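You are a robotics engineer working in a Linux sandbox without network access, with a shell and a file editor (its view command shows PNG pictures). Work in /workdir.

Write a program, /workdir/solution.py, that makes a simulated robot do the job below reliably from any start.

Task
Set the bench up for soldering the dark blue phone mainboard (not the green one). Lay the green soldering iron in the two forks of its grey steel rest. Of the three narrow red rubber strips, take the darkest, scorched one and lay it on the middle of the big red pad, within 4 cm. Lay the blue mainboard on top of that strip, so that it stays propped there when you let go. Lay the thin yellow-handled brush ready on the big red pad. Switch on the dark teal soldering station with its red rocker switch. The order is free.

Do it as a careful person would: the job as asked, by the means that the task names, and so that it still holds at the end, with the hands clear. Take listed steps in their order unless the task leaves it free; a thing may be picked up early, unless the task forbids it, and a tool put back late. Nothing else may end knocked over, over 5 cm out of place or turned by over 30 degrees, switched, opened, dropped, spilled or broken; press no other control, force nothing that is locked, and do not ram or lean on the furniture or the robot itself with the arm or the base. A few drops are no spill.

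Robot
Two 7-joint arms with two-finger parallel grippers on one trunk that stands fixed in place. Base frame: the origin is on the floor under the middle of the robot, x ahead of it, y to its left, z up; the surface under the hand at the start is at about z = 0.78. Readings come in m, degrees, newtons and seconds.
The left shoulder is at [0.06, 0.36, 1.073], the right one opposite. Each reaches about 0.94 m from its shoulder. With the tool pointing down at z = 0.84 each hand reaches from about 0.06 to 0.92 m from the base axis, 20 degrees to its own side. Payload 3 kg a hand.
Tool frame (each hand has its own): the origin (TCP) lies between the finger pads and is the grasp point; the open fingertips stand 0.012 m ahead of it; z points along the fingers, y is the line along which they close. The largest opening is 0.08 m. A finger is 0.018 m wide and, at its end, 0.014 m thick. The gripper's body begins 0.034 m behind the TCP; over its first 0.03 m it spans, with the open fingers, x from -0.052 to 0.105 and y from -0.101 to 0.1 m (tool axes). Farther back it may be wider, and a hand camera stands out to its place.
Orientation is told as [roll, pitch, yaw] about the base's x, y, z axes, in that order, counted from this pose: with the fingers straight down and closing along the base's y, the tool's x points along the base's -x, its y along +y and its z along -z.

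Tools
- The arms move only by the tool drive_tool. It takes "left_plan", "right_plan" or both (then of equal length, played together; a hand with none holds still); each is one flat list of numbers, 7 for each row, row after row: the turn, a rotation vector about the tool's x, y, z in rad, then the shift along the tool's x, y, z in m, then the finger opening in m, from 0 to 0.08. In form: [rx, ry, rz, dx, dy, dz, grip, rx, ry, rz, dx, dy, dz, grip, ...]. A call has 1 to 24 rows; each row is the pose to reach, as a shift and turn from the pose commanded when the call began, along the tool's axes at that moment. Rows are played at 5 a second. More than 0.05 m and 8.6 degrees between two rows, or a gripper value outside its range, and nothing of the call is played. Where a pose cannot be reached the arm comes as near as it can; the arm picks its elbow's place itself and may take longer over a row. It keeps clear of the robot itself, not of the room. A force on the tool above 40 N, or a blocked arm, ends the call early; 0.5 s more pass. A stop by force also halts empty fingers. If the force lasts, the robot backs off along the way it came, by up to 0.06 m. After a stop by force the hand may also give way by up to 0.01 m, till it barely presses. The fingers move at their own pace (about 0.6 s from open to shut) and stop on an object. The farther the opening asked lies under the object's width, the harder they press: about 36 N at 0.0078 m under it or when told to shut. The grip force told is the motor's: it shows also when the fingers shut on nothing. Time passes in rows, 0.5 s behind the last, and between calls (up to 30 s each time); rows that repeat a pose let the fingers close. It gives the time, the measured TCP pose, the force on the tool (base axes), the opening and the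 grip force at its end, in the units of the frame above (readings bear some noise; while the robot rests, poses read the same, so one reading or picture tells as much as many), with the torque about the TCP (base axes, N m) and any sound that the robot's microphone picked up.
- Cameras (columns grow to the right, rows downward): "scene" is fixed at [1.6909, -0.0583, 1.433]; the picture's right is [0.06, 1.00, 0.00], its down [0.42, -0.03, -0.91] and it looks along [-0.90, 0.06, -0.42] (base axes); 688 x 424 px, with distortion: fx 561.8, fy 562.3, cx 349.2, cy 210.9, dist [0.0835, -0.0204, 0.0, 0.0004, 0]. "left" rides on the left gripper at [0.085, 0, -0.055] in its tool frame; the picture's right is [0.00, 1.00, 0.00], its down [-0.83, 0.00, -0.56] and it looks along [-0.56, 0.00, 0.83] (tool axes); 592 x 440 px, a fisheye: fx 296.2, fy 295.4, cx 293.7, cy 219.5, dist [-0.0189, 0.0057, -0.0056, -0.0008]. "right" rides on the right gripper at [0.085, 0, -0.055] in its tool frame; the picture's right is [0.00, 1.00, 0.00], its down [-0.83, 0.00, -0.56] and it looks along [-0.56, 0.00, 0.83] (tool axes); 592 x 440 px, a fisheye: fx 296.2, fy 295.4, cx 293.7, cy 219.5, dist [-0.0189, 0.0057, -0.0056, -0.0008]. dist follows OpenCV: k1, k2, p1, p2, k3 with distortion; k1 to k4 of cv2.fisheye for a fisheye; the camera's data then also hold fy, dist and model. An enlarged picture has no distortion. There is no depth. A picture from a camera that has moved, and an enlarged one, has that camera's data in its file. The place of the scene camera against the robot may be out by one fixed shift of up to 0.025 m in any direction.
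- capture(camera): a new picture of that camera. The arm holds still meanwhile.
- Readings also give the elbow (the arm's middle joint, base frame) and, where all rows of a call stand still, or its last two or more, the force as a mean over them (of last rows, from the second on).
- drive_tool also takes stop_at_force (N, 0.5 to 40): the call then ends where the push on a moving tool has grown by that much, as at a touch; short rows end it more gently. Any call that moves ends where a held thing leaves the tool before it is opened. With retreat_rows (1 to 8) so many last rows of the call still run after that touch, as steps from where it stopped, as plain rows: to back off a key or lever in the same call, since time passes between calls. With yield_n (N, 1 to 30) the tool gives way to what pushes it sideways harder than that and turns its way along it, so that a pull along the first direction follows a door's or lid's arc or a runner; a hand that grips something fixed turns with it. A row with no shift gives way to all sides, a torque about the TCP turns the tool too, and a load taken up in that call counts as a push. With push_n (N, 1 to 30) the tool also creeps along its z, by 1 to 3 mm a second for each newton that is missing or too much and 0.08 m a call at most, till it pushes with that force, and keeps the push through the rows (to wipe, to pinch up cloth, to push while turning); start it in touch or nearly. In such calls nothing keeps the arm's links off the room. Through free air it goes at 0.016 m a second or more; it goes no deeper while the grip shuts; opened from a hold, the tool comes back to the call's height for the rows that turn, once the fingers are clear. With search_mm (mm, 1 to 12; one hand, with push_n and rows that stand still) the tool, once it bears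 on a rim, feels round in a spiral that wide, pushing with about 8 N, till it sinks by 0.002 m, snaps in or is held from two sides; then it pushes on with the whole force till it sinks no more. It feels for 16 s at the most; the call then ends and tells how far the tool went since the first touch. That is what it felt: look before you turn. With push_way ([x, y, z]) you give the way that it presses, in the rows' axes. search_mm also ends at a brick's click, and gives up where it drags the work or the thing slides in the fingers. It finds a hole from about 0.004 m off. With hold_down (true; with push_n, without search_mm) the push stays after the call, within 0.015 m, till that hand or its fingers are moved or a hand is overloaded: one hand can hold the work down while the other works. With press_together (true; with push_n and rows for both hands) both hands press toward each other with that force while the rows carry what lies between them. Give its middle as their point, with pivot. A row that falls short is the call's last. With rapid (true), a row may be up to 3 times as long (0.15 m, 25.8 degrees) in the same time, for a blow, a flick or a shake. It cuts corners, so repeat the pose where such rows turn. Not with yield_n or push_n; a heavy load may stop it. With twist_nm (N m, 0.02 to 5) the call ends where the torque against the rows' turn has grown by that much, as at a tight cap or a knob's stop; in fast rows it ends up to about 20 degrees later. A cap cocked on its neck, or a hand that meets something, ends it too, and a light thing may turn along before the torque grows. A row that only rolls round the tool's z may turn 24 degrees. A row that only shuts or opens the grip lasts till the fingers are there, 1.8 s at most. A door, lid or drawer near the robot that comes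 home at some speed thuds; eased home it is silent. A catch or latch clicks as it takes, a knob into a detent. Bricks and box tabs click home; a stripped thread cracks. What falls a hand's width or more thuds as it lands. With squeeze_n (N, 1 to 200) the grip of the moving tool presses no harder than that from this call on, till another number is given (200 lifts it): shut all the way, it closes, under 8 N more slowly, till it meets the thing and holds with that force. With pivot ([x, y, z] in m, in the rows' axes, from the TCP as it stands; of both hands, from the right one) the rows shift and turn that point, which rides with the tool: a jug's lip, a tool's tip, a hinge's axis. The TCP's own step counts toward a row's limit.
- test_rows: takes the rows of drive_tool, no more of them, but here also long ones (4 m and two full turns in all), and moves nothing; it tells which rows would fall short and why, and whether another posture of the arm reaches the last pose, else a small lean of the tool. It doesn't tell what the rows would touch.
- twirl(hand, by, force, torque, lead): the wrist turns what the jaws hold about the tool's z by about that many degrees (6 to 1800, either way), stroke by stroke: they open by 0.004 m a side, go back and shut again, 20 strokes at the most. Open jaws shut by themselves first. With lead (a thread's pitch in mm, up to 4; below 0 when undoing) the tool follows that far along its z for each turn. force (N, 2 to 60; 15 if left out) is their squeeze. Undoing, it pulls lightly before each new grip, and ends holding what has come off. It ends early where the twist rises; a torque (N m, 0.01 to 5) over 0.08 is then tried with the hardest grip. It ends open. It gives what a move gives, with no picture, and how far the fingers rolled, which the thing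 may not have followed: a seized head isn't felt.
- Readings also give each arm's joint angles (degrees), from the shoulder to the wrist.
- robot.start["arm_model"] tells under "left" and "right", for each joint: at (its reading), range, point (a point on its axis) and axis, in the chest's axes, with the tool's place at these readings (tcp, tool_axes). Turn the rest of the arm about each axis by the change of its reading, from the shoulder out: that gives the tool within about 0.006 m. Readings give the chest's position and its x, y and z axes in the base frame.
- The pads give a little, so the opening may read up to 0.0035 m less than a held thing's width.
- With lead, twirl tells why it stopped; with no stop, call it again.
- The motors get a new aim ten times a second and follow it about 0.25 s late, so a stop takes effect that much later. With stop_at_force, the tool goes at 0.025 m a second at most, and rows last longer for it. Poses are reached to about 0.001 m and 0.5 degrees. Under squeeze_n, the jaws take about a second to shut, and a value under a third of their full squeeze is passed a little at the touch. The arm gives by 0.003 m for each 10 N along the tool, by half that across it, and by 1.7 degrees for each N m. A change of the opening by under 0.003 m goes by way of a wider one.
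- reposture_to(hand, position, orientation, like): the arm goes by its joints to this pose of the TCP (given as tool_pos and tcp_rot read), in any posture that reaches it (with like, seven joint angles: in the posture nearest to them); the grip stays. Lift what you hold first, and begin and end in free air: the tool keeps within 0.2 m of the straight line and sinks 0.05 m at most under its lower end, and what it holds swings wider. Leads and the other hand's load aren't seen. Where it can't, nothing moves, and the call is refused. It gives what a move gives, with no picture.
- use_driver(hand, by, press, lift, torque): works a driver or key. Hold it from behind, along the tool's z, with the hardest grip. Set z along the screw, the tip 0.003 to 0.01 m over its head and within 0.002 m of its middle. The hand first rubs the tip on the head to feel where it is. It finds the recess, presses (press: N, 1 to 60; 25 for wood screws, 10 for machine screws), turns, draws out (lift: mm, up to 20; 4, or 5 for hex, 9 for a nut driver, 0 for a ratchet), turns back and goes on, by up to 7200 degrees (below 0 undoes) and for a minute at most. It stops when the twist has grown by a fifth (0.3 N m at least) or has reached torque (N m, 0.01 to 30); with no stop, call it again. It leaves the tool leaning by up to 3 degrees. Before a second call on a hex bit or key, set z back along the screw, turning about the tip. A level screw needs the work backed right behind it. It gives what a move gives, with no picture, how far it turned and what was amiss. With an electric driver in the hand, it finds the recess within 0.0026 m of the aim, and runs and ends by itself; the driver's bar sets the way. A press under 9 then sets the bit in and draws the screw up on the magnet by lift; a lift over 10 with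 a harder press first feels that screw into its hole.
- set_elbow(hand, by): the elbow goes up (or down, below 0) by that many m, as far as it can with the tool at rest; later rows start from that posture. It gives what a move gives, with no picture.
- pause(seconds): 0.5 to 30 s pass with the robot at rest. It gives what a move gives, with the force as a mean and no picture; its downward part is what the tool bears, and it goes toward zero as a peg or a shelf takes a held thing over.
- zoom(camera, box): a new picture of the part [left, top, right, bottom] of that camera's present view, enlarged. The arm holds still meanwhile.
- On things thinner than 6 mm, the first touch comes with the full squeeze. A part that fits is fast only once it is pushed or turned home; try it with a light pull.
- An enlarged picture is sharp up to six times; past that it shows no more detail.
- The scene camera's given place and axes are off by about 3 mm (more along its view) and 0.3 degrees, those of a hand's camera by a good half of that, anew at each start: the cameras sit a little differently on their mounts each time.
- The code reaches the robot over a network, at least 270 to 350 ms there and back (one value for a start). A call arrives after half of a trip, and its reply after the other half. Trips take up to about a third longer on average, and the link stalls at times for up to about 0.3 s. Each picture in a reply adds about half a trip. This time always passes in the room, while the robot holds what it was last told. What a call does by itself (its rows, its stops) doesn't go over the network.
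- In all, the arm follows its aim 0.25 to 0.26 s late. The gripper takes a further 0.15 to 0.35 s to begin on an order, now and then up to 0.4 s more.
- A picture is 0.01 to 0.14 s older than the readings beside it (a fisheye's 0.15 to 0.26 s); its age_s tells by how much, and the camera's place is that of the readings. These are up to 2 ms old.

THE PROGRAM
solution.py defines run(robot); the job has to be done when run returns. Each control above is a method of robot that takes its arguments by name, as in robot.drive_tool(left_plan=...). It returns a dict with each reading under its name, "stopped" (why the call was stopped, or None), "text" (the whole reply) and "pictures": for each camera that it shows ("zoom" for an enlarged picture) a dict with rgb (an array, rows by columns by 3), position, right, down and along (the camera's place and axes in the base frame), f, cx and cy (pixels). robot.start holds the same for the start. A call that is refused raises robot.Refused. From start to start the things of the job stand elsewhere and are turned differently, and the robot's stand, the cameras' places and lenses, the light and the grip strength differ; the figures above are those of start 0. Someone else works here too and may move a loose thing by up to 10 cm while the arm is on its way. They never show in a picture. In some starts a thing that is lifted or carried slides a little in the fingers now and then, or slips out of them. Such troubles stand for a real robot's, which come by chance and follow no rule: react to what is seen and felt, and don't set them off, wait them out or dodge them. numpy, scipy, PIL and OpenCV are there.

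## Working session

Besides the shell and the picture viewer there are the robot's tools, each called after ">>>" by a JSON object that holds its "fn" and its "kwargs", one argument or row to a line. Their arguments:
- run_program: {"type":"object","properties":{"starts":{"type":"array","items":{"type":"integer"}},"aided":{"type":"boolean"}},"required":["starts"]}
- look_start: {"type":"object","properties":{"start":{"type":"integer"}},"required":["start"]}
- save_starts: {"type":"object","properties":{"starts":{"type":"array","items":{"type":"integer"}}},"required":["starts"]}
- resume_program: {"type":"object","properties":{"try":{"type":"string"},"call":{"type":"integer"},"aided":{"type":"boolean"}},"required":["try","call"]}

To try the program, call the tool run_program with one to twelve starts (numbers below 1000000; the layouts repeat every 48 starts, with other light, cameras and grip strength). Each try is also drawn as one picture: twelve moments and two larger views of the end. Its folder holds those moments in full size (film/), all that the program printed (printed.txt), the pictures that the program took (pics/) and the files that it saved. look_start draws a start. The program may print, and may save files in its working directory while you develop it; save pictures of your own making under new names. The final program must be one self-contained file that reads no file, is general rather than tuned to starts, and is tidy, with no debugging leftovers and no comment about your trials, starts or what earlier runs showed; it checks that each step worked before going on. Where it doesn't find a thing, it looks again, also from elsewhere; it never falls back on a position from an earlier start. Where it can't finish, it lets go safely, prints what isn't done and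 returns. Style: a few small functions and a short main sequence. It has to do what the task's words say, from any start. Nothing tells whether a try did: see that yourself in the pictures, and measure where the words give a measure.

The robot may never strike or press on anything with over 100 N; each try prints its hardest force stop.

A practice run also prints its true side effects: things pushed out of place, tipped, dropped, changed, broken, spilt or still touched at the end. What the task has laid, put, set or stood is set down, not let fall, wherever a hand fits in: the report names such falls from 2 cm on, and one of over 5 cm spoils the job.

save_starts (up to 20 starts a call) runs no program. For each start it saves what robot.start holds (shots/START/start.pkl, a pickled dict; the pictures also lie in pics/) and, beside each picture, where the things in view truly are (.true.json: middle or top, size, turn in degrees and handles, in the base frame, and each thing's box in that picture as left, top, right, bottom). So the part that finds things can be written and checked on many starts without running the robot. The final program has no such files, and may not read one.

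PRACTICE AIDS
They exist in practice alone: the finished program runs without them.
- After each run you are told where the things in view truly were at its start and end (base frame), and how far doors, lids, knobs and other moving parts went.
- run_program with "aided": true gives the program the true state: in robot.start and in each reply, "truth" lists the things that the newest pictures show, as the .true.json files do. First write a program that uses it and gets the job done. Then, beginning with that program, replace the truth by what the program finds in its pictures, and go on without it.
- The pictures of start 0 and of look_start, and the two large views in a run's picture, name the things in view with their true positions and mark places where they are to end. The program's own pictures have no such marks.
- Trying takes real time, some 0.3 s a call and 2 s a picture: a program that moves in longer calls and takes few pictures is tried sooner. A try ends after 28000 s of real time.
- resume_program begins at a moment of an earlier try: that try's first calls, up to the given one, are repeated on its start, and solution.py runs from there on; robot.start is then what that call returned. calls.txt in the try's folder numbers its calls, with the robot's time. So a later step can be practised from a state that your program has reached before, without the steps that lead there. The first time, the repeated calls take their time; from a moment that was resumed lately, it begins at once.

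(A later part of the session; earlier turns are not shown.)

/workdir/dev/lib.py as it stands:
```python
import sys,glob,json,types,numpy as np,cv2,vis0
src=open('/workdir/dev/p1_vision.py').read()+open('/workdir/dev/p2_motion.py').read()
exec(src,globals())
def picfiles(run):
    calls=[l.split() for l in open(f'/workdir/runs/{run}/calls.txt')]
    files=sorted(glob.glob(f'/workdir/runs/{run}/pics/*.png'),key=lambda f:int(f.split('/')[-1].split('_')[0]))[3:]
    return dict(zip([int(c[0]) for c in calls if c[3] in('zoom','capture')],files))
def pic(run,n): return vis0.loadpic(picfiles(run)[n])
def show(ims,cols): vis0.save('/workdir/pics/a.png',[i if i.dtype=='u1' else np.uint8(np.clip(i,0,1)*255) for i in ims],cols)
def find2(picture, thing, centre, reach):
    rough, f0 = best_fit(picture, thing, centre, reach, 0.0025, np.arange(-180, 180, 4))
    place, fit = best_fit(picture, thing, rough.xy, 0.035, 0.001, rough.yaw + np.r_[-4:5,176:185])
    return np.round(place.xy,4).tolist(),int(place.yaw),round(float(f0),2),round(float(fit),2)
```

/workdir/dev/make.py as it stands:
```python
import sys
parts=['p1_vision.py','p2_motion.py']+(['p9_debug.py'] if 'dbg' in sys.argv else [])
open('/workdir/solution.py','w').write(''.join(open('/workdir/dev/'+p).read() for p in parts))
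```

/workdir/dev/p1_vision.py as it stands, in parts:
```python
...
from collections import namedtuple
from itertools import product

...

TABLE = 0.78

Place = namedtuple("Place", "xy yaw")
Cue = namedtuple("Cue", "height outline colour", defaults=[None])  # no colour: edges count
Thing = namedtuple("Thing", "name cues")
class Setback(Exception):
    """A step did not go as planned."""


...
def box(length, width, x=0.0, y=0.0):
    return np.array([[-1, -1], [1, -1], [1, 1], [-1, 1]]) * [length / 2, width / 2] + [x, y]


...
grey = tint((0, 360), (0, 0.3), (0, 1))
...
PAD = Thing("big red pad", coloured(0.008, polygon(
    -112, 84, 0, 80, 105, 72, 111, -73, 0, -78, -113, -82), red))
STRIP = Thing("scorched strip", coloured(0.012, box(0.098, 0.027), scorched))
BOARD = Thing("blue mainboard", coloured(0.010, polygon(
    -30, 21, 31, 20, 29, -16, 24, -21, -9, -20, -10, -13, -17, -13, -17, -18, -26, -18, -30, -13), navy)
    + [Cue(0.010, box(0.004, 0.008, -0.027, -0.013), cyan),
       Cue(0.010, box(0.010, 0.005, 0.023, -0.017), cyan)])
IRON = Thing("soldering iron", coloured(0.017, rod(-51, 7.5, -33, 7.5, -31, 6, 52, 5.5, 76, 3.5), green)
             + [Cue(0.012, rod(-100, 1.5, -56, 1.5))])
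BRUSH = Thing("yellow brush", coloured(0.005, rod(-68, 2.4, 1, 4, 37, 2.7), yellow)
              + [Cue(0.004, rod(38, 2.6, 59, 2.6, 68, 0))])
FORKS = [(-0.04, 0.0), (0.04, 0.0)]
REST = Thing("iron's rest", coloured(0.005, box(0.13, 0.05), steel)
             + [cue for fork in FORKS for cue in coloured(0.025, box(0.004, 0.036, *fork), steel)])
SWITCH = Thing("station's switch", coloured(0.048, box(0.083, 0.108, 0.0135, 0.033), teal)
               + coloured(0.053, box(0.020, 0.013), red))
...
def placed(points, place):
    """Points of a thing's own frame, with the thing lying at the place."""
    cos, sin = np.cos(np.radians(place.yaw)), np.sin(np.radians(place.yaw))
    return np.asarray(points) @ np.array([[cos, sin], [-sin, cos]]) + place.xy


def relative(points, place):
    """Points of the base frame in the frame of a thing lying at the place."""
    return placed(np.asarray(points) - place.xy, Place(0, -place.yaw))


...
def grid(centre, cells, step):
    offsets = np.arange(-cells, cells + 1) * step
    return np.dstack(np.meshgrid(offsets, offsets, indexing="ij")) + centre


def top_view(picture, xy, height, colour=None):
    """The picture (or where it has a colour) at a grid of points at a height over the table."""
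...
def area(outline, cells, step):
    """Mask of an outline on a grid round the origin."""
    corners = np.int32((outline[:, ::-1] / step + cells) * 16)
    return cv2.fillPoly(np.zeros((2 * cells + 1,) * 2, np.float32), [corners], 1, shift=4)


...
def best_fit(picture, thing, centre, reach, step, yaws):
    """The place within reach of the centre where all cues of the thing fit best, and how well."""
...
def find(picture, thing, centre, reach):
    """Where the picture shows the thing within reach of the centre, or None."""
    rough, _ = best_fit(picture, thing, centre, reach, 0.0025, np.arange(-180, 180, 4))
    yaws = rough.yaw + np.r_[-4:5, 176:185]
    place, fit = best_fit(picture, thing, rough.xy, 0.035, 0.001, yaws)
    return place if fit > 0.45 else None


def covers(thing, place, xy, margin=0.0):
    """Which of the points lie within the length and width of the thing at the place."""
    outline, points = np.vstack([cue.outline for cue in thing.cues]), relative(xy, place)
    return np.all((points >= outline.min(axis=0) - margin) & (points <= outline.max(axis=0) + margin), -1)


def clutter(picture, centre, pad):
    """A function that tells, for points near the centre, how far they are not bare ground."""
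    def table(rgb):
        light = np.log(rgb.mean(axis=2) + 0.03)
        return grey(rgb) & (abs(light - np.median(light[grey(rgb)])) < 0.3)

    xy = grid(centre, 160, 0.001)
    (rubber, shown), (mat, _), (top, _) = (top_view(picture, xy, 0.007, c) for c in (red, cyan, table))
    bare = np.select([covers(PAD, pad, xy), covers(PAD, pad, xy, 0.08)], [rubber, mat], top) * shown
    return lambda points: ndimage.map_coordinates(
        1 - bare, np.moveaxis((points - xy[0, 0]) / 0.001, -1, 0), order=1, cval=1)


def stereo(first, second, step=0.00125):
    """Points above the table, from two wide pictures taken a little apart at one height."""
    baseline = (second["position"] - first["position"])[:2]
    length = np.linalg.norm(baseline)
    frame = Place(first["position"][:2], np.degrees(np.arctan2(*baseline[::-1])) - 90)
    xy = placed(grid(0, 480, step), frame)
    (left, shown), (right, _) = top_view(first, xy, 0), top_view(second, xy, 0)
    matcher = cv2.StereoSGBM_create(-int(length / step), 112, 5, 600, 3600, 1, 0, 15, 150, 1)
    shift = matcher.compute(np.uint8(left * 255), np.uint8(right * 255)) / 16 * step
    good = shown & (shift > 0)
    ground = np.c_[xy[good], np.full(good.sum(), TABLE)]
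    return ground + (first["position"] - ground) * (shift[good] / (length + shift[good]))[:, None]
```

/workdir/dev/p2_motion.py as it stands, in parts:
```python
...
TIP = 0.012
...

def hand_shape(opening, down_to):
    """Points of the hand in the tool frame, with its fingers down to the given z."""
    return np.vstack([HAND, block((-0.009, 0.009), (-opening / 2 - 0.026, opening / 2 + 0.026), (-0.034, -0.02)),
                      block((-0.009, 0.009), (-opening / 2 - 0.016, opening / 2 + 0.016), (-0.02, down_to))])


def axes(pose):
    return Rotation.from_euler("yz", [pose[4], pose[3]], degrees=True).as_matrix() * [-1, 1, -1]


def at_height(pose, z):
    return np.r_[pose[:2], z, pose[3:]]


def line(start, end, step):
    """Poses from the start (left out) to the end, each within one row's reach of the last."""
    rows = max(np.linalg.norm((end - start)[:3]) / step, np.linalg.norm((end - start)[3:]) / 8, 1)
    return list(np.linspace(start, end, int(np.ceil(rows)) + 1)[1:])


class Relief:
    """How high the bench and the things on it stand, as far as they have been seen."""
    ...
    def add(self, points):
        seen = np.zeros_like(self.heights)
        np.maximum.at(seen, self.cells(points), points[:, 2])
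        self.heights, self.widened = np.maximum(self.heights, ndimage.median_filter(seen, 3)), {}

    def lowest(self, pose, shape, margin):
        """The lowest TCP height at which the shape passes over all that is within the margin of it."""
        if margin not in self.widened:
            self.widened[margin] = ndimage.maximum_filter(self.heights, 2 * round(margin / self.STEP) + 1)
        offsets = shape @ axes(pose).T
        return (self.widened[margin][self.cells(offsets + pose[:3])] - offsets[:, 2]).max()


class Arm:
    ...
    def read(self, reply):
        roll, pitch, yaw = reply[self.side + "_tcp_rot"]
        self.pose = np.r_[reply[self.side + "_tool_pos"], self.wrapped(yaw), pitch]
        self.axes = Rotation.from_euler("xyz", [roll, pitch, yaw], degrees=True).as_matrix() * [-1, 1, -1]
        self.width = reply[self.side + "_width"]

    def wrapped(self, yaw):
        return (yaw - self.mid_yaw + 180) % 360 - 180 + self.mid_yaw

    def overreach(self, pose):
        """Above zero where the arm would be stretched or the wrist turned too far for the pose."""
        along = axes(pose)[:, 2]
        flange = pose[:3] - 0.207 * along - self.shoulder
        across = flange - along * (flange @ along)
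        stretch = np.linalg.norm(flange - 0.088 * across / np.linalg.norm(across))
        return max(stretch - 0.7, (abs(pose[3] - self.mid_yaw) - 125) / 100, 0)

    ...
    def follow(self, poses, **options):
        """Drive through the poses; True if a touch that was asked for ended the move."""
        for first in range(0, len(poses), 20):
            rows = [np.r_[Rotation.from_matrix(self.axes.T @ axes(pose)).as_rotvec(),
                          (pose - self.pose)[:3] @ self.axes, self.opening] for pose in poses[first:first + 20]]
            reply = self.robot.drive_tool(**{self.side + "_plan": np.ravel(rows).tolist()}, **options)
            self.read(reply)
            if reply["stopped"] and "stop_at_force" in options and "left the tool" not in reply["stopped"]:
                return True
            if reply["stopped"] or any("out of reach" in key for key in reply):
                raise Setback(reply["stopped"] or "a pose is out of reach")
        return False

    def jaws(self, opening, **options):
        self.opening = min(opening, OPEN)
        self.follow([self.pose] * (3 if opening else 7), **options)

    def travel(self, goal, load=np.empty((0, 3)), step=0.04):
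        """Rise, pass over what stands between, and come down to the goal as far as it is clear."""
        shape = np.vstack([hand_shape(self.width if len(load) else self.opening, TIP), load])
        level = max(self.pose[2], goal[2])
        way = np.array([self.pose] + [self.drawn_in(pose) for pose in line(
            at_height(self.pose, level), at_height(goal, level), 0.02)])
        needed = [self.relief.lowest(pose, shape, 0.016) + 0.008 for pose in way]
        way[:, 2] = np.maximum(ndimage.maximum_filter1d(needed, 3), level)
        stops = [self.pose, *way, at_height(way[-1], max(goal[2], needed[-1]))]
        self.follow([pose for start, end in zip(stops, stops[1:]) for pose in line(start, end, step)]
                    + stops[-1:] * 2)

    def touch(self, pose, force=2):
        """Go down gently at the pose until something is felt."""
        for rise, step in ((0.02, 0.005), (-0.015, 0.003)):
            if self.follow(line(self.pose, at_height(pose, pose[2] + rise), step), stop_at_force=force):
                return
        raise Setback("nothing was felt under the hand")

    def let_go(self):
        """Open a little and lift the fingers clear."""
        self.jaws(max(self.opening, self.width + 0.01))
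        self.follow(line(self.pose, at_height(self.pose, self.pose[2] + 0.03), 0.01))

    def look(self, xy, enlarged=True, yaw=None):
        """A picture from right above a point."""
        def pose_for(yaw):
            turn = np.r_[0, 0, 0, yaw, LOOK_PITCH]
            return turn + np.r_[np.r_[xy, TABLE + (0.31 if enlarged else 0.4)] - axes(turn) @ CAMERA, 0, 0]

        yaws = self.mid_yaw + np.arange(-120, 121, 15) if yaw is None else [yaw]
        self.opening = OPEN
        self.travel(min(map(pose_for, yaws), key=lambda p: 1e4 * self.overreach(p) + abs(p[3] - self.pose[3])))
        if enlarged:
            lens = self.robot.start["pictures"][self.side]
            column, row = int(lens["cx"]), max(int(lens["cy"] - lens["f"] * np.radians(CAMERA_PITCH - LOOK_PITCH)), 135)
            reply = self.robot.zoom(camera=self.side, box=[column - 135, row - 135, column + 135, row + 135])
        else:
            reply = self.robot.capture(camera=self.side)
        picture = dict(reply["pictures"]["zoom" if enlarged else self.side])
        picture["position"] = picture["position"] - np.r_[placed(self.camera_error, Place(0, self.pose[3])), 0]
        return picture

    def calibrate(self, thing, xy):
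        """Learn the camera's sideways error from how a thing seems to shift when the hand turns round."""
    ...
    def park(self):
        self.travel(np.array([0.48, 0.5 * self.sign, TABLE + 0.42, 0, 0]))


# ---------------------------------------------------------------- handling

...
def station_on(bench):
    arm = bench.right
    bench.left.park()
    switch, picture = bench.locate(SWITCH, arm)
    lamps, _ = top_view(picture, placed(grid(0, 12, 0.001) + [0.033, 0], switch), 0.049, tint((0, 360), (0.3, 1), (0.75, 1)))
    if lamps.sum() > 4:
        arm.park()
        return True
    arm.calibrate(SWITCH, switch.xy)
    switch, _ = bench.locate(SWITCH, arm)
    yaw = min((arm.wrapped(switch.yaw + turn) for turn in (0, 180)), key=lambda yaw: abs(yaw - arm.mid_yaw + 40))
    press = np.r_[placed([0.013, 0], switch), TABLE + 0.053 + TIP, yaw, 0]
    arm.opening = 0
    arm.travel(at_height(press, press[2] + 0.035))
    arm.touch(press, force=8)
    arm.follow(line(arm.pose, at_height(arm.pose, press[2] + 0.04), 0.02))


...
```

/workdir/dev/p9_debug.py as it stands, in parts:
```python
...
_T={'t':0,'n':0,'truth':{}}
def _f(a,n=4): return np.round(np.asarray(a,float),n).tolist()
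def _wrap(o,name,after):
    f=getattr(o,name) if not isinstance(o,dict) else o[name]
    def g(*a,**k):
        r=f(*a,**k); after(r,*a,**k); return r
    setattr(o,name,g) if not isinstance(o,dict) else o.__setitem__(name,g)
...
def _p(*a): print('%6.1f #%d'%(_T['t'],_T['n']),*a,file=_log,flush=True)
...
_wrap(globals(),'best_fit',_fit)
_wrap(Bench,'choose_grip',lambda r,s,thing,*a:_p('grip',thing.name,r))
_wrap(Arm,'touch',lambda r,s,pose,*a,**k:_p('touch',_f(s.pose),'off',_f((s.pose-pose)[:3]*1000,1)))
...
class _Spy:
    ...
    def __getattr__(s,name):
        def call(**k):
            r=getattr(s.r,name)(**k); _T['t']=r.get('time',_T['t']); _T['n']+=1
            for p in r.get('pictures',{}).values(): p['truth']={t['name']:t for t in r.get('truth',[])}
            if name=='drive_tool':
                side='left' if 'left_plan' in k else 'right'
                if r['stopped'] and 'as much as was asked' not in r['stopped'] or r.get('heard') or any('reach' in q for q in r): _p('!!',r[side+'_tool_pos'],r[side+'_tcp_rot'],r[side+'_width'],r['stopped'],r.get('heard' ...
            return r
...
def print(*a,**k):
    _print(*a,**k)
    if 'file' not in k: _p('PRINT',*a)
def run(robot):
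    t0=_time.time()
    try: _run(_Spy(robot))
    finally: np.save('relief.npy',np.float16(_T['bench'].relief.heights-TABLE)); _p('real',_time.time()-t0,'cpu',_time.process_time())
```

```bash
cd /workdir/dev && python - <<'E'
s=open('p1_vision.py').read()
a=s.index('def covers('); b=s.index('def stereo(')
s=s[:a]+'''def covers(thing, place, xy, margin=0.0):
    """Which of the points lie within the length and width of the thing at the place."""
    outline, points = np.vstack([cue.outline for cue in thing.cues]), relative(xy, place)
    return np.all((points >= outline.min(axis=0) - margin) & (points <= outline.max(axis=0) + margin), -1)


class Ground:
    """Which points of a millimetre grid are taken, and how much room there is round the others."""

    def __init__(self, xy, taken):
        self.xy, self.taken = xy, taken
        self.room = np.float32(ndimage.distance_transform_edt(~taken)) / 1000

    def plus(self, thing, place, margin=0.0):
        return Ground(self.xy, self.taken | covers(thing, place, self.xy, margin))

    def minus(self, thing, place, margin=0.003):
        return Ground(self.xy, self.taken & ~covers(thing, place, self.xy, margin))

    def on(self, thing, place):
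        return Ground(self.xy, self.taken | ~covers(thing, place, self.xy, -0.004))

    def crowding(self, points):
        """A cost for each footprint (its points along the last axis but one): 0 free, 2 touching, 8 covered."""
        cells = np.int32((points - self.xy[0, 0]) * 1000 + 0.5).clip(0, len(self.xy) - 1)
        room = self.room[cells[..., 0], cells[..., 1]]
        least = room.min(axis=-1)
        return 1.5 * (1 - least / 0.005).clip(0) ** 2 + 0.5 * np.exp(-least / 0.012) + 6 * (room == 0).mean(axis=-1)


def ground_in(picture, pad):
    """The ground that a close picture shows: all is taken that is not bare pad, mat or table."""
    def table(rgb):
        light = np.log(rgb.mean(axis=2) + 0.03)
        return grey(rgb) & (abs(light - np.median(light[grey(rgb)])) < 0.3)

    xy = grid(picture["position"][:2], 200, 0.001)
    rubber, mat, top = (top_view(picture, xy, 0.007, colour)[0] > 0.6 for colour in (red, cyan, table))
    near = covers(PAD, pad, xy, 0.08)
    outline = cv2.findNonZero(cv2.erode(np.uint8((rubber | mat) & near), np.ones((5, 5))))
    on_mat = np.zeros(near.shape, np.uint8)
    if outline is not None:
        cv2.fillConvexPoly(on_mat, cv2.convexHull(outline), 1)
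    inside, rim = covers(PAD, pad, xy, -0.008), covers(PAD, pad, xy, 0.002)
    seamless = cv2.morphologyEx(np.uint8(rubber & rim | mat), cv2.MORPH_CLOSE, np.ones((5, 5))) > 0
    return Ground(xy, ~np.select([inside, on_mat > 0, near], [rubber, seamless, True], top))


'''+s[b:]
s=s.replace('''SWITCH = Thing(''','''LADEN_REST = Thing("iron's rest", REST.cues[:1] + REST.cues[3::2])
SWITCH = Thing(''')
s=s.replace('''    return place if fit > 0.45 else None''','''    return place if fit > GOOD_FIT else None''')
s=s.replace('TABLE = 0.78\n','TABLE = 0.78\nGOOD_FIT = 0.45\n')
s=s.replace('''    """A step did not go as planned."""
''','''    """A move did not go as planned."""


class Lost(Setback):
    """A thing is not to be seen from anywhere."""
''')
open('p1_vision.py','w').write(s)

s=open('p2_motion.py').read()
s=s.replace('''        self.width = reply[self.side + "_width"]
''','''        self.width, self.view = reply[self.side + "_width"], None
''')
s=s.replace("at_height(goal, level), 0.02)])","at_height(goal, level), step)])").replace("0.016) + 0.008 for","0.016) + 0.012 for")
s=s.replace('''    def let_go(self):
        """Open a little and lift the fingers clear."""
        self.jaws(max(self.opening, self.width + 0.01))
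''','''    def let_go(self, opening):
        """Open the fingers and lift them clear."""
        self.jaws(opening)
''')
s=s.replace('''        return picture

    def calibrate''','''        self.view = picture if enlarged else None
        return picture

    def calibrate''')
s=s.replace("[self.pose] * (3 if opening else 7)","[self.pose] * (2 if opening else 6)")
a=s.index('# ---------------------------------------------------------------- handling')
open('p2_motion.py','w').write(s[:a])
E
cat > p3_steps.py <<'E'
# ---------------------------------------------------------------- handling

Grip = namedtuple("Grip", "spot turn pitch skew width")
Handling = namedtuple("Handling", "level squeeze grips")
Plan = namedtuple("Plan", "cost grip start goal")


def grips(along, width, turns=(0, 180), pitches=(0,), skews=(0,), across=0):
    """Ways to hold a thing, at spots given in millimetres of its own frame."""
    spots = [(x / 1000, across / 1000) for x in along]
    return [Grip(*choice, width) for choice in product(spots, turns, pitches, skews)]


PAD_TOP, SEAT_TOP, STRIP_THICKNESS = TABLE + 0.008, TABLE + 0.024, 0.008
HANDLING = {
    IRON.name: Handling(PAD_TOP, 200, grips(range(0, 21, 5), 0.012)),
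    STRIP.name: Handling(PAD_TOP, 200, grips(range(-24, 25, 4), 0.027)),
    BOARD.name: Handling(PAD_TOP, 15, grips(range(-4, 9, 4), 0.044) + grips([0], 0.061, (90, 270), across=4)),
    BRUSH.name: Handling(TABLE, 200, grips(range(-54, 49, 6), 0.007, pitches=(0, -12, 12, -20, 20, -27, 24),
                                           skews=(0, -15, 15, -30, 30, -45, 45)))}


def gap(grip):
    """How far the fingers open to go down round the thing."""
    skew = np.radians(abs(grip.skew))
    return grip.width / np.cos(skew) + 0.018 * np.tan(skew) + 0.011


def fingertips(opening):
    """Points of the two fingertips, round the TCP."""
    tip = np.array(list(product(np.linspace(-0.009, 0.009, 6), opening / 2 + np.linspace(0.001, 0.014, 5))))
    return np.vstack([tip, -tip])


def body(thing):
    """Points that fill the thing's outline."""
    masks = [area(cue.outline, 30, 0.004) for cue in thing.cues]
    return grid(0, 30, 0.004)[np.max(masks, axis=0) > 0]


def distance(points, xy):
    return np.linalg.norm(points - xy, axis=-1)


class Bench:
    """The two arms, and what they have seen of the bench."""
    LOOKOUTS = {"left": [(0.40, 0.0), (0.58, 0.25), (0.76, 0.27), (0.42, 0.28), (0.62, -0.05), (0.88, 0.1),
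                         (0.86, 0.45), (0.38, -0.2)],
                "right": [(0.6, -0.2), (0.6, 0.0), (0.42, -0.15), (0.75, -0.2)]}

    def __init__(self, robot):
        self.relief, self.hints, self.tried, self.pad = Relief(), {}, [], None
        self.left, self.right = Arm(robot, "left", self.relief), Arm(robot, "right", self.relief)

    def scan(self, xy):
        """Add the surroundings of a point to the relief, and return a wide picture of them."""
        first, second = (self.left.look(np.add(xy, [0, shift]), False, 0 if xy[0] < 0.7 else -180)
                         for shift in (-0.025, 0.025))
        self.relief.add(stereo(first, second))
        return first

    def leads(self, thing, arm):
        """Points worth a close look: where the thing last was, then what wide pictures suggest."""
        if thing.name in self.hints:
            yield self.hints[thing.name]
        near = self.hints.get(thing.name, arm.pose[:2])
        for xy in sorted(self.LOOKOUTS[arm.side], key=lambda xy: distance(near, xy)):
            place = find(arm.look(xy, enlarged=False), thing, xy, 0.3)
            if place:
                yield place.xy

    def locate(self, thing, arm=None):
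        """Where the thing lies now; the arm's view is then a close picture of it."""
        arm = arm or self.left
        for xy in self.leads(thing, arm):
            for _ in range(2):
                if not arm.view or distance(arm.view["position"][:2], xy) > 0.08:
                    arm.look(xy)
                place = find(arm.view, thing, xy, 0.12)
                if not place:
                    break
                xy = self.hints[thing.name] = place.xy
                if distance(arm.view["position"][:2], xy) <= 0.08:
                    break
            if place:
                return place
        raise Lost(f"the {thing.name} is nowhere to be seen")

    def sight(self, thing):
        """Where the thing lies now, and the ground round it."""
        place = self.locate(thing)
        self.pad = place if thing is PAD else self.pad
        return place, ground_in(self.left.view, self.pad)

    def pose_for(self, place, grip, level, skew=0):
        """The pose in which the grip holds a thing at the place, with the fingertips at the level."""
        lean = np.radians(abs(grip.pitch))
        return np.r_[placed(grip.spot, place), level + TIP * np.cos(lean) + 0.009 * np.sin(lean),
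                     self.left.wrapped(place.yaw + grip.turn + skew), grip.pitch]

    def hazard(self, pose, opening):
        """A cost for a pose that is hard to reach or brings the hand close to something."""
        cost, shape = 500 * self.left.overreach(pose), hand_shape(opening, -0.006)
        for margin, weight in ((0.0, 8), (0.004, 2), (0.008, 1), (0.016, 0.5)):
            cost += weight * np.clip((self.relief.lowest(pose, shape, margin) + 0.003 - pose[2]) / 0.015, 0, 1)
        return cost

    def picks(self, thing, place, ground):
        """The best few ways to pick the thing up where it lies, as plans without a goal."""
        handling, ground, plans = HANDLING[thing.name], ground.minus(thing, place), []
        for grip in handling.grips:
            start = self.pose_for(place, grip, handling.level, grip.skew)
            cost = (abs(grip.spot[0]) / 0.06 + abs(grip.pitch) / 60 + abs(grip.skew) / 30
                    + sum(np.linalg.norm((start - old) / [0.008, 0.008, 1, 20, 20]) < 1 for old in self.tried)
                    + ground.crowding(placed(fingertips(gap(grip)), Place(start[:2], start[3])))
                    + self.hazard(start, gap(grip)))
            plans.append(Plan(cost, grip, start, None))
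        return sorted(plans, key=lambda plan: plan.cost)[:10]

    def plan(self, thing, picks, spots, yaws, level, ground=None, distaste=0):
        """The best way to bring the thing to one of the spots, at one of the yaws, on the ground there."""
        plans, around = [], np.asarray(spots)[:, None]
        for yaw in yaws:
            costs = np.zeros(len(spots)) + distaste
            if ground:
                costs += 2 * ground.on(PAD, self.pad).crowding(around + placed(body(thing), Place(0, yaw)))
            best = np.argsort(costs)[:60]
            for pick in picks:
                grip, total = pick.grip, costs[best] + pick.cost
                tips = placed(placed(fingertips(grip.width + 0.01), Place(grip.spot, grip.turn)), Place(0, yaw))
                total += ground.crowding(around[best] + tips) if ground else 0
                goal = self.pose_for(Place(spots[best[total.argmin()]], yaw), grip, level)
                cost = total.min() + self.hazard(goal, grip.width + 0.01) + abs(goal[3] - pick.start[3]) / 600
                plans.append(Plan(cost, grip, pick.start, goal))
        return min(plans, key=lambda plan: plan.cost)

    def plan_on_pad(self, thing, picks, ground, distaste, level=PAD_TOP):
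        """The best way to bring the thing to a free spot on the pad; distaste rates the spots."""
        spots = placed(grid(0, 28, 0.0035).reshape(-1, 2), self.pad)
        spots = spots[covers(PAD, self.pad, spots, -0.015) & (distaste(spots) < 8)]
        return self.plan(thing, picks, spots, self.pad.yaw + np.arange(0, 360, 10), level, ground, distaste(spots))

    def carry(self, thing, plan, force=2):
        """Pick the thing up, bring it over low, and set it down by touch."""
        arm, grip = self.left, plan.grip
        self.tried.append(plan.start)
        arm.opening = gap(grip)
        arm.travel(at_height(plan.start, plan.start[2] + 0.03))
        arm.touch(plan.start)
        arm.jaws(0, squeeze_n=HANDLING[thing.name].squeeze)
        if not -0.0045 < arm.width - grip.width < 0.002:
            arm.let_go(gap(grip))
            raise Setback(f"the fingers did not close well on the {thing.name}")
        flat = relative(body(thing), Place(grip.spot, grip.turn))
        load = np.c_[flat, np.full(len(flat), -TIP)] @ axes([0, 0, 0, 0, grip.pitch])
        try:
            arm.travel(at_height(plan.goal, plan.goal[2] + 0.02), load, step=0.02)
            arm.touch(plan.goal, force)
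        finally:
            self.hints[thing.name] = arm.pose[:2]
        arm.let_go(arm.width + 0.01)
        self.tried.pop()

    def slide_out(self, strip, ground):
        """Push the strip from between its neighbours, along its length, the way that has more room."""
        def free_run(end):
            lane = [placed(box(0.002, 0.012, 0.056 + run), end) for run in np.arange(0, 0.048, 0.002)]
            return 0.002 * np.cumprod(ground.crowding(np.array(lane)) < 2.1).sum()

        arm, ahead = self.left, max((strip, Place(strip.xy, strip.yaw + 180)), key=free_run)
        yaw = min((arm.wrapped(strip.yaw + turn) for turn in (90, 270)), key=lambda yaw: abs(yaw - arm.mid_yaw))
        start, end = (np.r_[placed([x, 0], ahead), PAD_TOP + TIP + 0.001, yaw, 0]
                      for x in (-0.068, free_run(ahead) - 0.064))
        arm.opening = 0
        arm.travel(at_height(start, start[2] + 0.025))
        arm.follow(line(arm.pose, start, 0.004) + [start], stop_at_force=3)
        arm.follow([start] + line(start, end, 0.005), stop_at_force=12)
        self.hints[STRIP.name] = placed([0.064, 0], Place(arm.pose[:2], ahead.yaw))
        back = np.r_[placed([-0.004, 0], Place(arm.pose[:2], ahead.yaw)), arm.pose[2:]]
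        arm.follow([back] + line(back, at_height(back, back[2] + 0.03), 0.015))

    def recover(self):
        """Set down whatever is still held, and lift the hands clear."""
        for arm in (self.left, self.right):
            try:
                if arm.opening == 0 and arm.width > 0.002:
                    arm.follow(line(arm.pose, at_height(arm.pose, TABLE), 0.003), stop_at_force=2)
                if arm.pose[2] < TABLE + 0.15:
                    arm.let_go(max(arm.opening, arm.width + 0.01))
            except (Setback, arm.robot.Refused) as error:
                print(f"The {arm.side} hand could not get clear: {error}")


# ---------------------------------------------------------------- the steps
# Each step looks whether its goal holds and returns True if so; if not, it makes one move towards it.

def survey(bench):
    bench.right.park()
    for xy, things in zip(bench.LOOKOUTS["left"], [(PAD, STRIP, BOARD, IRON, REST), (BRUSH,), (BRUSH,)]):
        picture = bench.scan(xy)
        for thing in things:
            place = thing.name not in bench.hints and find(picture, thing, xy, 0.28)
            if place:
                bench.hints[thing.name] = place.xy
    bench.pad = bench.locate(PAD)
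    bench.left.calibrate(PAD, bench.pad.xy)
    return True


def iron_on_rest(bench):
    iron, ground = bench.sight(IRON)
    rest, fit = best_fit(bench.left.view, LADEN_REST, iron.xy, 0.04, 0.001, iron.yaw + np.arange(-14, 15))
    along, across = relative(placed(FORKS, rest), iron).T
    if fit > GOOD_FIT and abs(across).max() < 0.011 and along.min() > -0.052 and along.max() < 0.065:
        return True
    picks = bench.picks(IRON, iron, ground)
    rest = rest if fit > GOOD_FIT else bench.locate(REST)
    yaw = rest.yaw + 180 * round((iron.yaw - rest.yaw) / 180)  # the cord stays on its side
    bench.carry(IRON, bench.plan(IRON, picks, [rest.xy], [yaw], SEAT_TOP + 0.002), force=3)


def strip_on_pad(bench):
    def off_middle(xy):
        return (distance(xy, pad.xy) / 0.03) ** 4 + 9 * (distance(xy, pad.xy) > 0.032)

    def in_the_way(xy):
        beside = np.all(abs(relative(xy, strip)) < [0.13, 0.07], axis=-1)
        return 9 * beside + 200 * (0.08 - distance(xy, pad.xy)).clip(0)

    pad, middle = bench.sight(PAD)
    strip, beside = bench.sight(STRIP)
    if distance(strip.xy, pad.xy) < 0.036:
        return True
    board, around = bench.sight(BOARD)
    picks, free = bench.picks(STRIP, strip, beside), middle.minus(STRIP, strip, 0)
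    plan, ideal = (bench.plan_on_pad(STRIP, picks, ground, off_middle, PAD_TOP + 0.004)
                   for ground in (free.plus(BOARD, board, 0.015), free.minus(BOARD, board)))
    if plan.cost > ideal.cost + 1 or covers(STRIP, strip, placed(body(BOARD), board), np.array([0.05, 0.024])).any():
        picks = bench.picks(BOARD, board, around.plus(STRIP, strip))
        bench.carry(BOARD, bench.plan_on_pad(BOARD, picks, middle.minus(BOARD, board).plus(STRIP, strip), in_the_way))
    elif beside.minus(STRIP, strip).crowding(placed(fingertips(gap(plan.grip)), Place(plan.start[:2], plan.start[3]))) > 3.5:
        bench.slide_out(strip, beside.on(PAD, pad) if False else beside)
    else:
        bench.carry(STRIP, plan)


def board_on_strip(bench):
    strip, around_strip = bench.sight(STRIP)
    if distance(strip.xy, bench.pad.xy) > 0.04:
        raise Lost("there is no strip on the middle of the pad")
    board, around = bench.sight(BOARD)
    if np.all(abs(relative(board.xy, strip)) < [0.025, 0.008]):
        return True
    picks, along = bench.picks(BOARD, board, around.plus(STRIP, strip)), np.linspace(-0.012, 0.012, 7)
    spots, ground = placed(np.c_[along, 0 * along], strip), around_strip.minus(BOARD, board).minus(STRIP, strip)
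    bench.carry(BOARD, bench.plan(BOARD, picks, spots, [strip.yaw, strip.yaw + 180], PAD_TOP + STRIP_THICKNESS,
                                  ground, abs(along) / 0.02))


def brush_on_pad(bench):
    pad, ground = bench.sight(PAD)
    strip = find(bench.left.view, STRIP, pad.xy, 0.12)
    brush = bench.locate(BRUSH)
    if covers(PAD, pad, placed([(-0.05, 0), (0.05, 0)], brush), -0.004).all():
        return True
    bench.scan(brush.xy)
    picks = bench.picks(BRUSH, *bench.sight(BRUSH))
    ground = ground.minus(BRUSH, brush).plus(STRIP, strip) if strip else ground.minus(BRUSH, brush)
    bench.carry(BRUSH, bench.plan_on_pad(BRUSH, picks, ground, lambda xy: 0 * xy[:, 0]))


def lamp_lit(picture, switch):
    housing, *lamps = (np.median(top_view(picture, placed(grid(spot, 2, 0.0007), switch), 0.049)[0].max(axis=2))
                       for spot in ((-0.018, 0.02), (0.033, 0.007), (0.033, -0.007)))
    return max(lamps) > max(0.55, 1.6 * housing)


def station_on(bench):
    arm = bench.right
    bench.left.park()
    switch = bench.locate(SWITCH, arm)
    if lamp_lit(arm.view, switch):
        arm.park()
        return True
    arm.calibrate(SWITCH, switch.xy)
    switch = bench.locate(SWITCH, arm)
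    yaw = min((arm.wrapped(switch.yaw + turn) for turn in (0, 180)), key=abs)
    press = np.r_[placed([0.013, 0], switch), TABLE + 0.053 + TIP, yaw, 0]
    arm.opening = 0
    arm.travel(at_height(press, press[2] + 0.03))
    arm.touch(press, force=8)
    arm.follow(line(arm.pose, at_height(arm.pose, press[2] + 0.04), 0.02))


def achieve(bench, step):
    """Repeat a step until its goal is seen to hold; the number of moves made, or None if it never does."""
    for moves in range(8):
        try:
            if step(bench):
                return moves
        except (Setback, bench.left.robot.Refused) as error:
            print(f"{step.__name__}: {error}")
            bench.recover()
            if isinstance(error, Lost):
                break
    return None


def run(robot):
    bench = Bench(robot)
    if achieve(bench, survey) is None:
        print("Nothing is done: the bench could not be surveyed.")
        return
    laying = [iron_on_rest, strip_on_pad, board_on_strip, brush_on_pad]
    moves = {step: achieve(bench, step) for step in laying + [station_on]}
    bench.right.park()
    for _ in range(2):  # look it all over again, until a round finds nothing to put right
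        moves.update({step: achieve(bench, step) for step in laying})
        if not any(moves[step] for step in laying):
            break
    undone = [step.__name__.replace("_", " ") for step, made in moves.items() if made is None]
    print("Not done: " + ", ".join(undone) if undone else "The bench is set up.")
E
python - <<'E'
s=open('/workdir/dev/p3_steps.py').read()
s=s.replace("beside.on(PAD, pad) if False else beside","beside")
s=s.replace('''        plans, around = [], np.asarray(spots)[:, None]
''','''        plans, around, on_pad = [], np.asarray(spots)[:, None], ground and ground.on(PAD, self.pad)
''').replace("2 * ground.on(PAD, self.pad).crowding","2 * on_pad.crowding")
s=s.replace("        arm.park()\n        return True","        return True")
open('/workdir/dev/p3_steps.py','w').write(s)
s=open('/workdir/dev/p2_motion.py').read()
s=s.replace("def hand_shape(","@lru_cache\ndef hand_shape(")
open('/workdir/dev/p2_motion.py','w').write(s)
s=open('/workdir/dev/p1_vision.py').read()
s=s.replace("from itertools","from functools import lru_cache\nfrom itertools")
open('/workdir/dev/p1_vision.py','w').write(s)
s=open('/workdir/dev/p9_debug.py').read()
s=s.replace("_wrap(Bench,'choose_grip',lambda r,s,thing,*a:_p('grip',thing.name,r))","""_carry=Bench.carry
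def _c(s,thing,plan,**k):
    _p('CARRY',thing.name,'%.2f'%plan.cost,tuple(plan.grip),_f(plan.start,3),_f(plan.goal,3)); _carry(s,thing,plan,**k)
Bench.carry=_c
_wrap(Bench,'slide_out',lambda r,s,*a:_p('SLID',_f(s.hints[STRIP.name])))""")
s=s.replace("r=getattr(s.r,name)(**k);","t0=_time.time(); r=getattr(s.r,name)(**k); _T[name]=_T.get(name,0)+_time.time()-t0;")
s=s.replace("'cpu',_time.process_time())","'cpu',_time.process_time(),{k:round(_T.get(k,0)) for k in('drive_tool','zoom','capture')})")
open('/workdir/dev/p9_debug.py','w').write(s)
E
sed -i "s/'p2_motion.py'\]/'p2_motion.py','p3_steps.py']/" make.py; sed -i "s#+open('/workdir/dev/p2_motion.py').read()#+open('/workdir/dev/p2_motion.py').read()+open('/workdir/dev/p3_steps.py').read()#" lib.py
cat > t6.py <<'E'
from lib import *
import time,pickle
class Stop(Exception): pass
def draw(im,c,res,pts,col):
    for q in np.int32(np.rint((pts-c)/res+(len(im)-1)/2)):
        if (q>=0).all() and (q<len(im)-1).all(): im[q[0]:q[0]+2,q[1]:q[1]+2]=col
def fake(pictures,relief=None):
    st=pickle.load(open('/workdir/shots/0/start.pkl','rb')); b=Bench(types.SimpleNamespace(start=st))
    if relief is not None: b.relief.heights=np.load(relief).astype(float)+TABLE
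    def locate(thing,arm=None):
        b.left.view=p=pictures.get(thing.name,pictures['*']); return find(p,thing,p['position'][:2],0.14)
    b.locate=locate; b.scan=lambda xy:None; b.out=[]
    b.carry=lambda thing,plan,**k:b.out.append((thing,plan)); b.slide_out=lambda *a:b.out.append((None,None))
    return b
def plot(b,p,c):
    res=0.0008; xy=grid(c,200,res); im=top_view(p,xy,0.008)[0]; g=ground_in(p,b.pad)
    t=g.taken[tuple(np.int32((xy-g.xy[0,0])*1000+.5).clip(0,400).transpose(2,0,1))]; im[t]=im[t]*0.5+[0,0.25,0]
    for thing,plan in b.out:
        if not thing: print('slide'); continue
        print(thing.name,'%.2f'%plan.cost,tuple(plan.grip),np.round(plan.start,3),np.round(plan.goal,3),np.round(plan.goal[:2]-b.pad.xy,3))
        draw(im,c,res,placed(fingertips(gap(plan.grip)),Place(plan.start[:2],plan.start[3])),(1,1,0))
        G=Place(plan.goal[:2],plan.goal[3]); draw(im,c,res,placed(fingertips(plan.grip.width+0.01),G),(1,1,1))
        draw(im,c,res,placed(relative(body(thing),Place(plan.grip.spot,plan.grip.turn)),G),(0,1,1))
    return im
if __name__=='__main__':
    R='010_start0'; ims=[]
    for step,pp in((strip_on_pad,{'*':243,STRIP.name:245}),(strip_on_pad,{'*':259,STRIP.name:261}),(strip_on_pad,{'*':271,STRIP.name:273}),(board_on_strip,{'*':287})):
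        P={k:pic(R,n) for k,n in pp.items()}; b=fake(P,f'../runs/{R}/relief.npy'); b.pad=Place(np.array([0.371,0.019]),-92); t0=time.time(); step(b); print('%.1fs'%(time.time()-t0))
        ims.append(plot(b,P['*'],b.pad.xy))
    b.out=[]; ims.append(plot(b,pic(R,261),np.array([0.41,0.14])))
    h=np.load(f'../runs/{R}/relief.npy').astype('f4')[50:290,120:360]; ims.append(cv2.resize(cv2.applyColorMap(np.uint8(np.clip(np.sqrt(h.clip(0)/0.25)*255,0,255)),cv2.COLORMAP_TURBO)[...,::-1],(401,401),interpolation=0))
    show(ims,3)
    for n in (26,38,74):
        p=pic(R,n); iron=find(p,IRON,p['position'][:2],0.12); print(iron,best_fit(p,LADEN_REST,iron.xy,0.04,0.001,iron.yaw+np.arange(-14,15)))
    print([lamp_lit(pic(R,n),Place(np.array([0.606,-0.168]),0)) for n in(437,444)])
E
python t6.py
```

```text
2.9s
blue mainboard 1.00 ((-0.004, 0.0), 0, 0, 0, 0.044) [ 0.343  0.098  0.8   21.     0.   ] [ 0.323 -0.053  0.8   -2.     0.   ] [-0.045 -0.072]
2.3s
slide
2.4s
scorched strip 1.66 ((-0.024, 0.0), 0, 0, 0, 0.027) [ 0.336  0.144  0.8   -2.     0.   ] [ 3.77e-01  5.90e-02  8.04e-01 -1.12e+02  0.00e+00] [0.006 0.043]
1.1s
blue mainboard 4.70 ((0.0, 0.004), 270, 0, 0, 0.061) [ 3.49e-01 -5.00e-02  8.00e-01 -1.08e+02  0.00e+00] [  0.361   0.045   0.808 -19.      0.   ] [-0.01   0.026]
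Place(xy=array([ 0.3192, -0.0595]), yaw=np.int64(-101)) (Place(xy=array([ 0.3412, -0.0965]), yaw=np.int64(-87)), np.float32(0.12259929))
Place(xy=array([ 0.3419, -0.197 ]), yaw=np.int64(-90)) (Place(xy=array([ 0.3449, -0.206 ]), yaw=np.int64(-89)), np.float32(0.5167103))
Place(xy=array([ 0.3399, -0.1975]), yaw=np.int64(-90)) (Place(xy=array([ 0.3429, -0.2025]), yaw=np.int64(-89)), np.float32(0.50199157))
[np.False_, np.True_]
```

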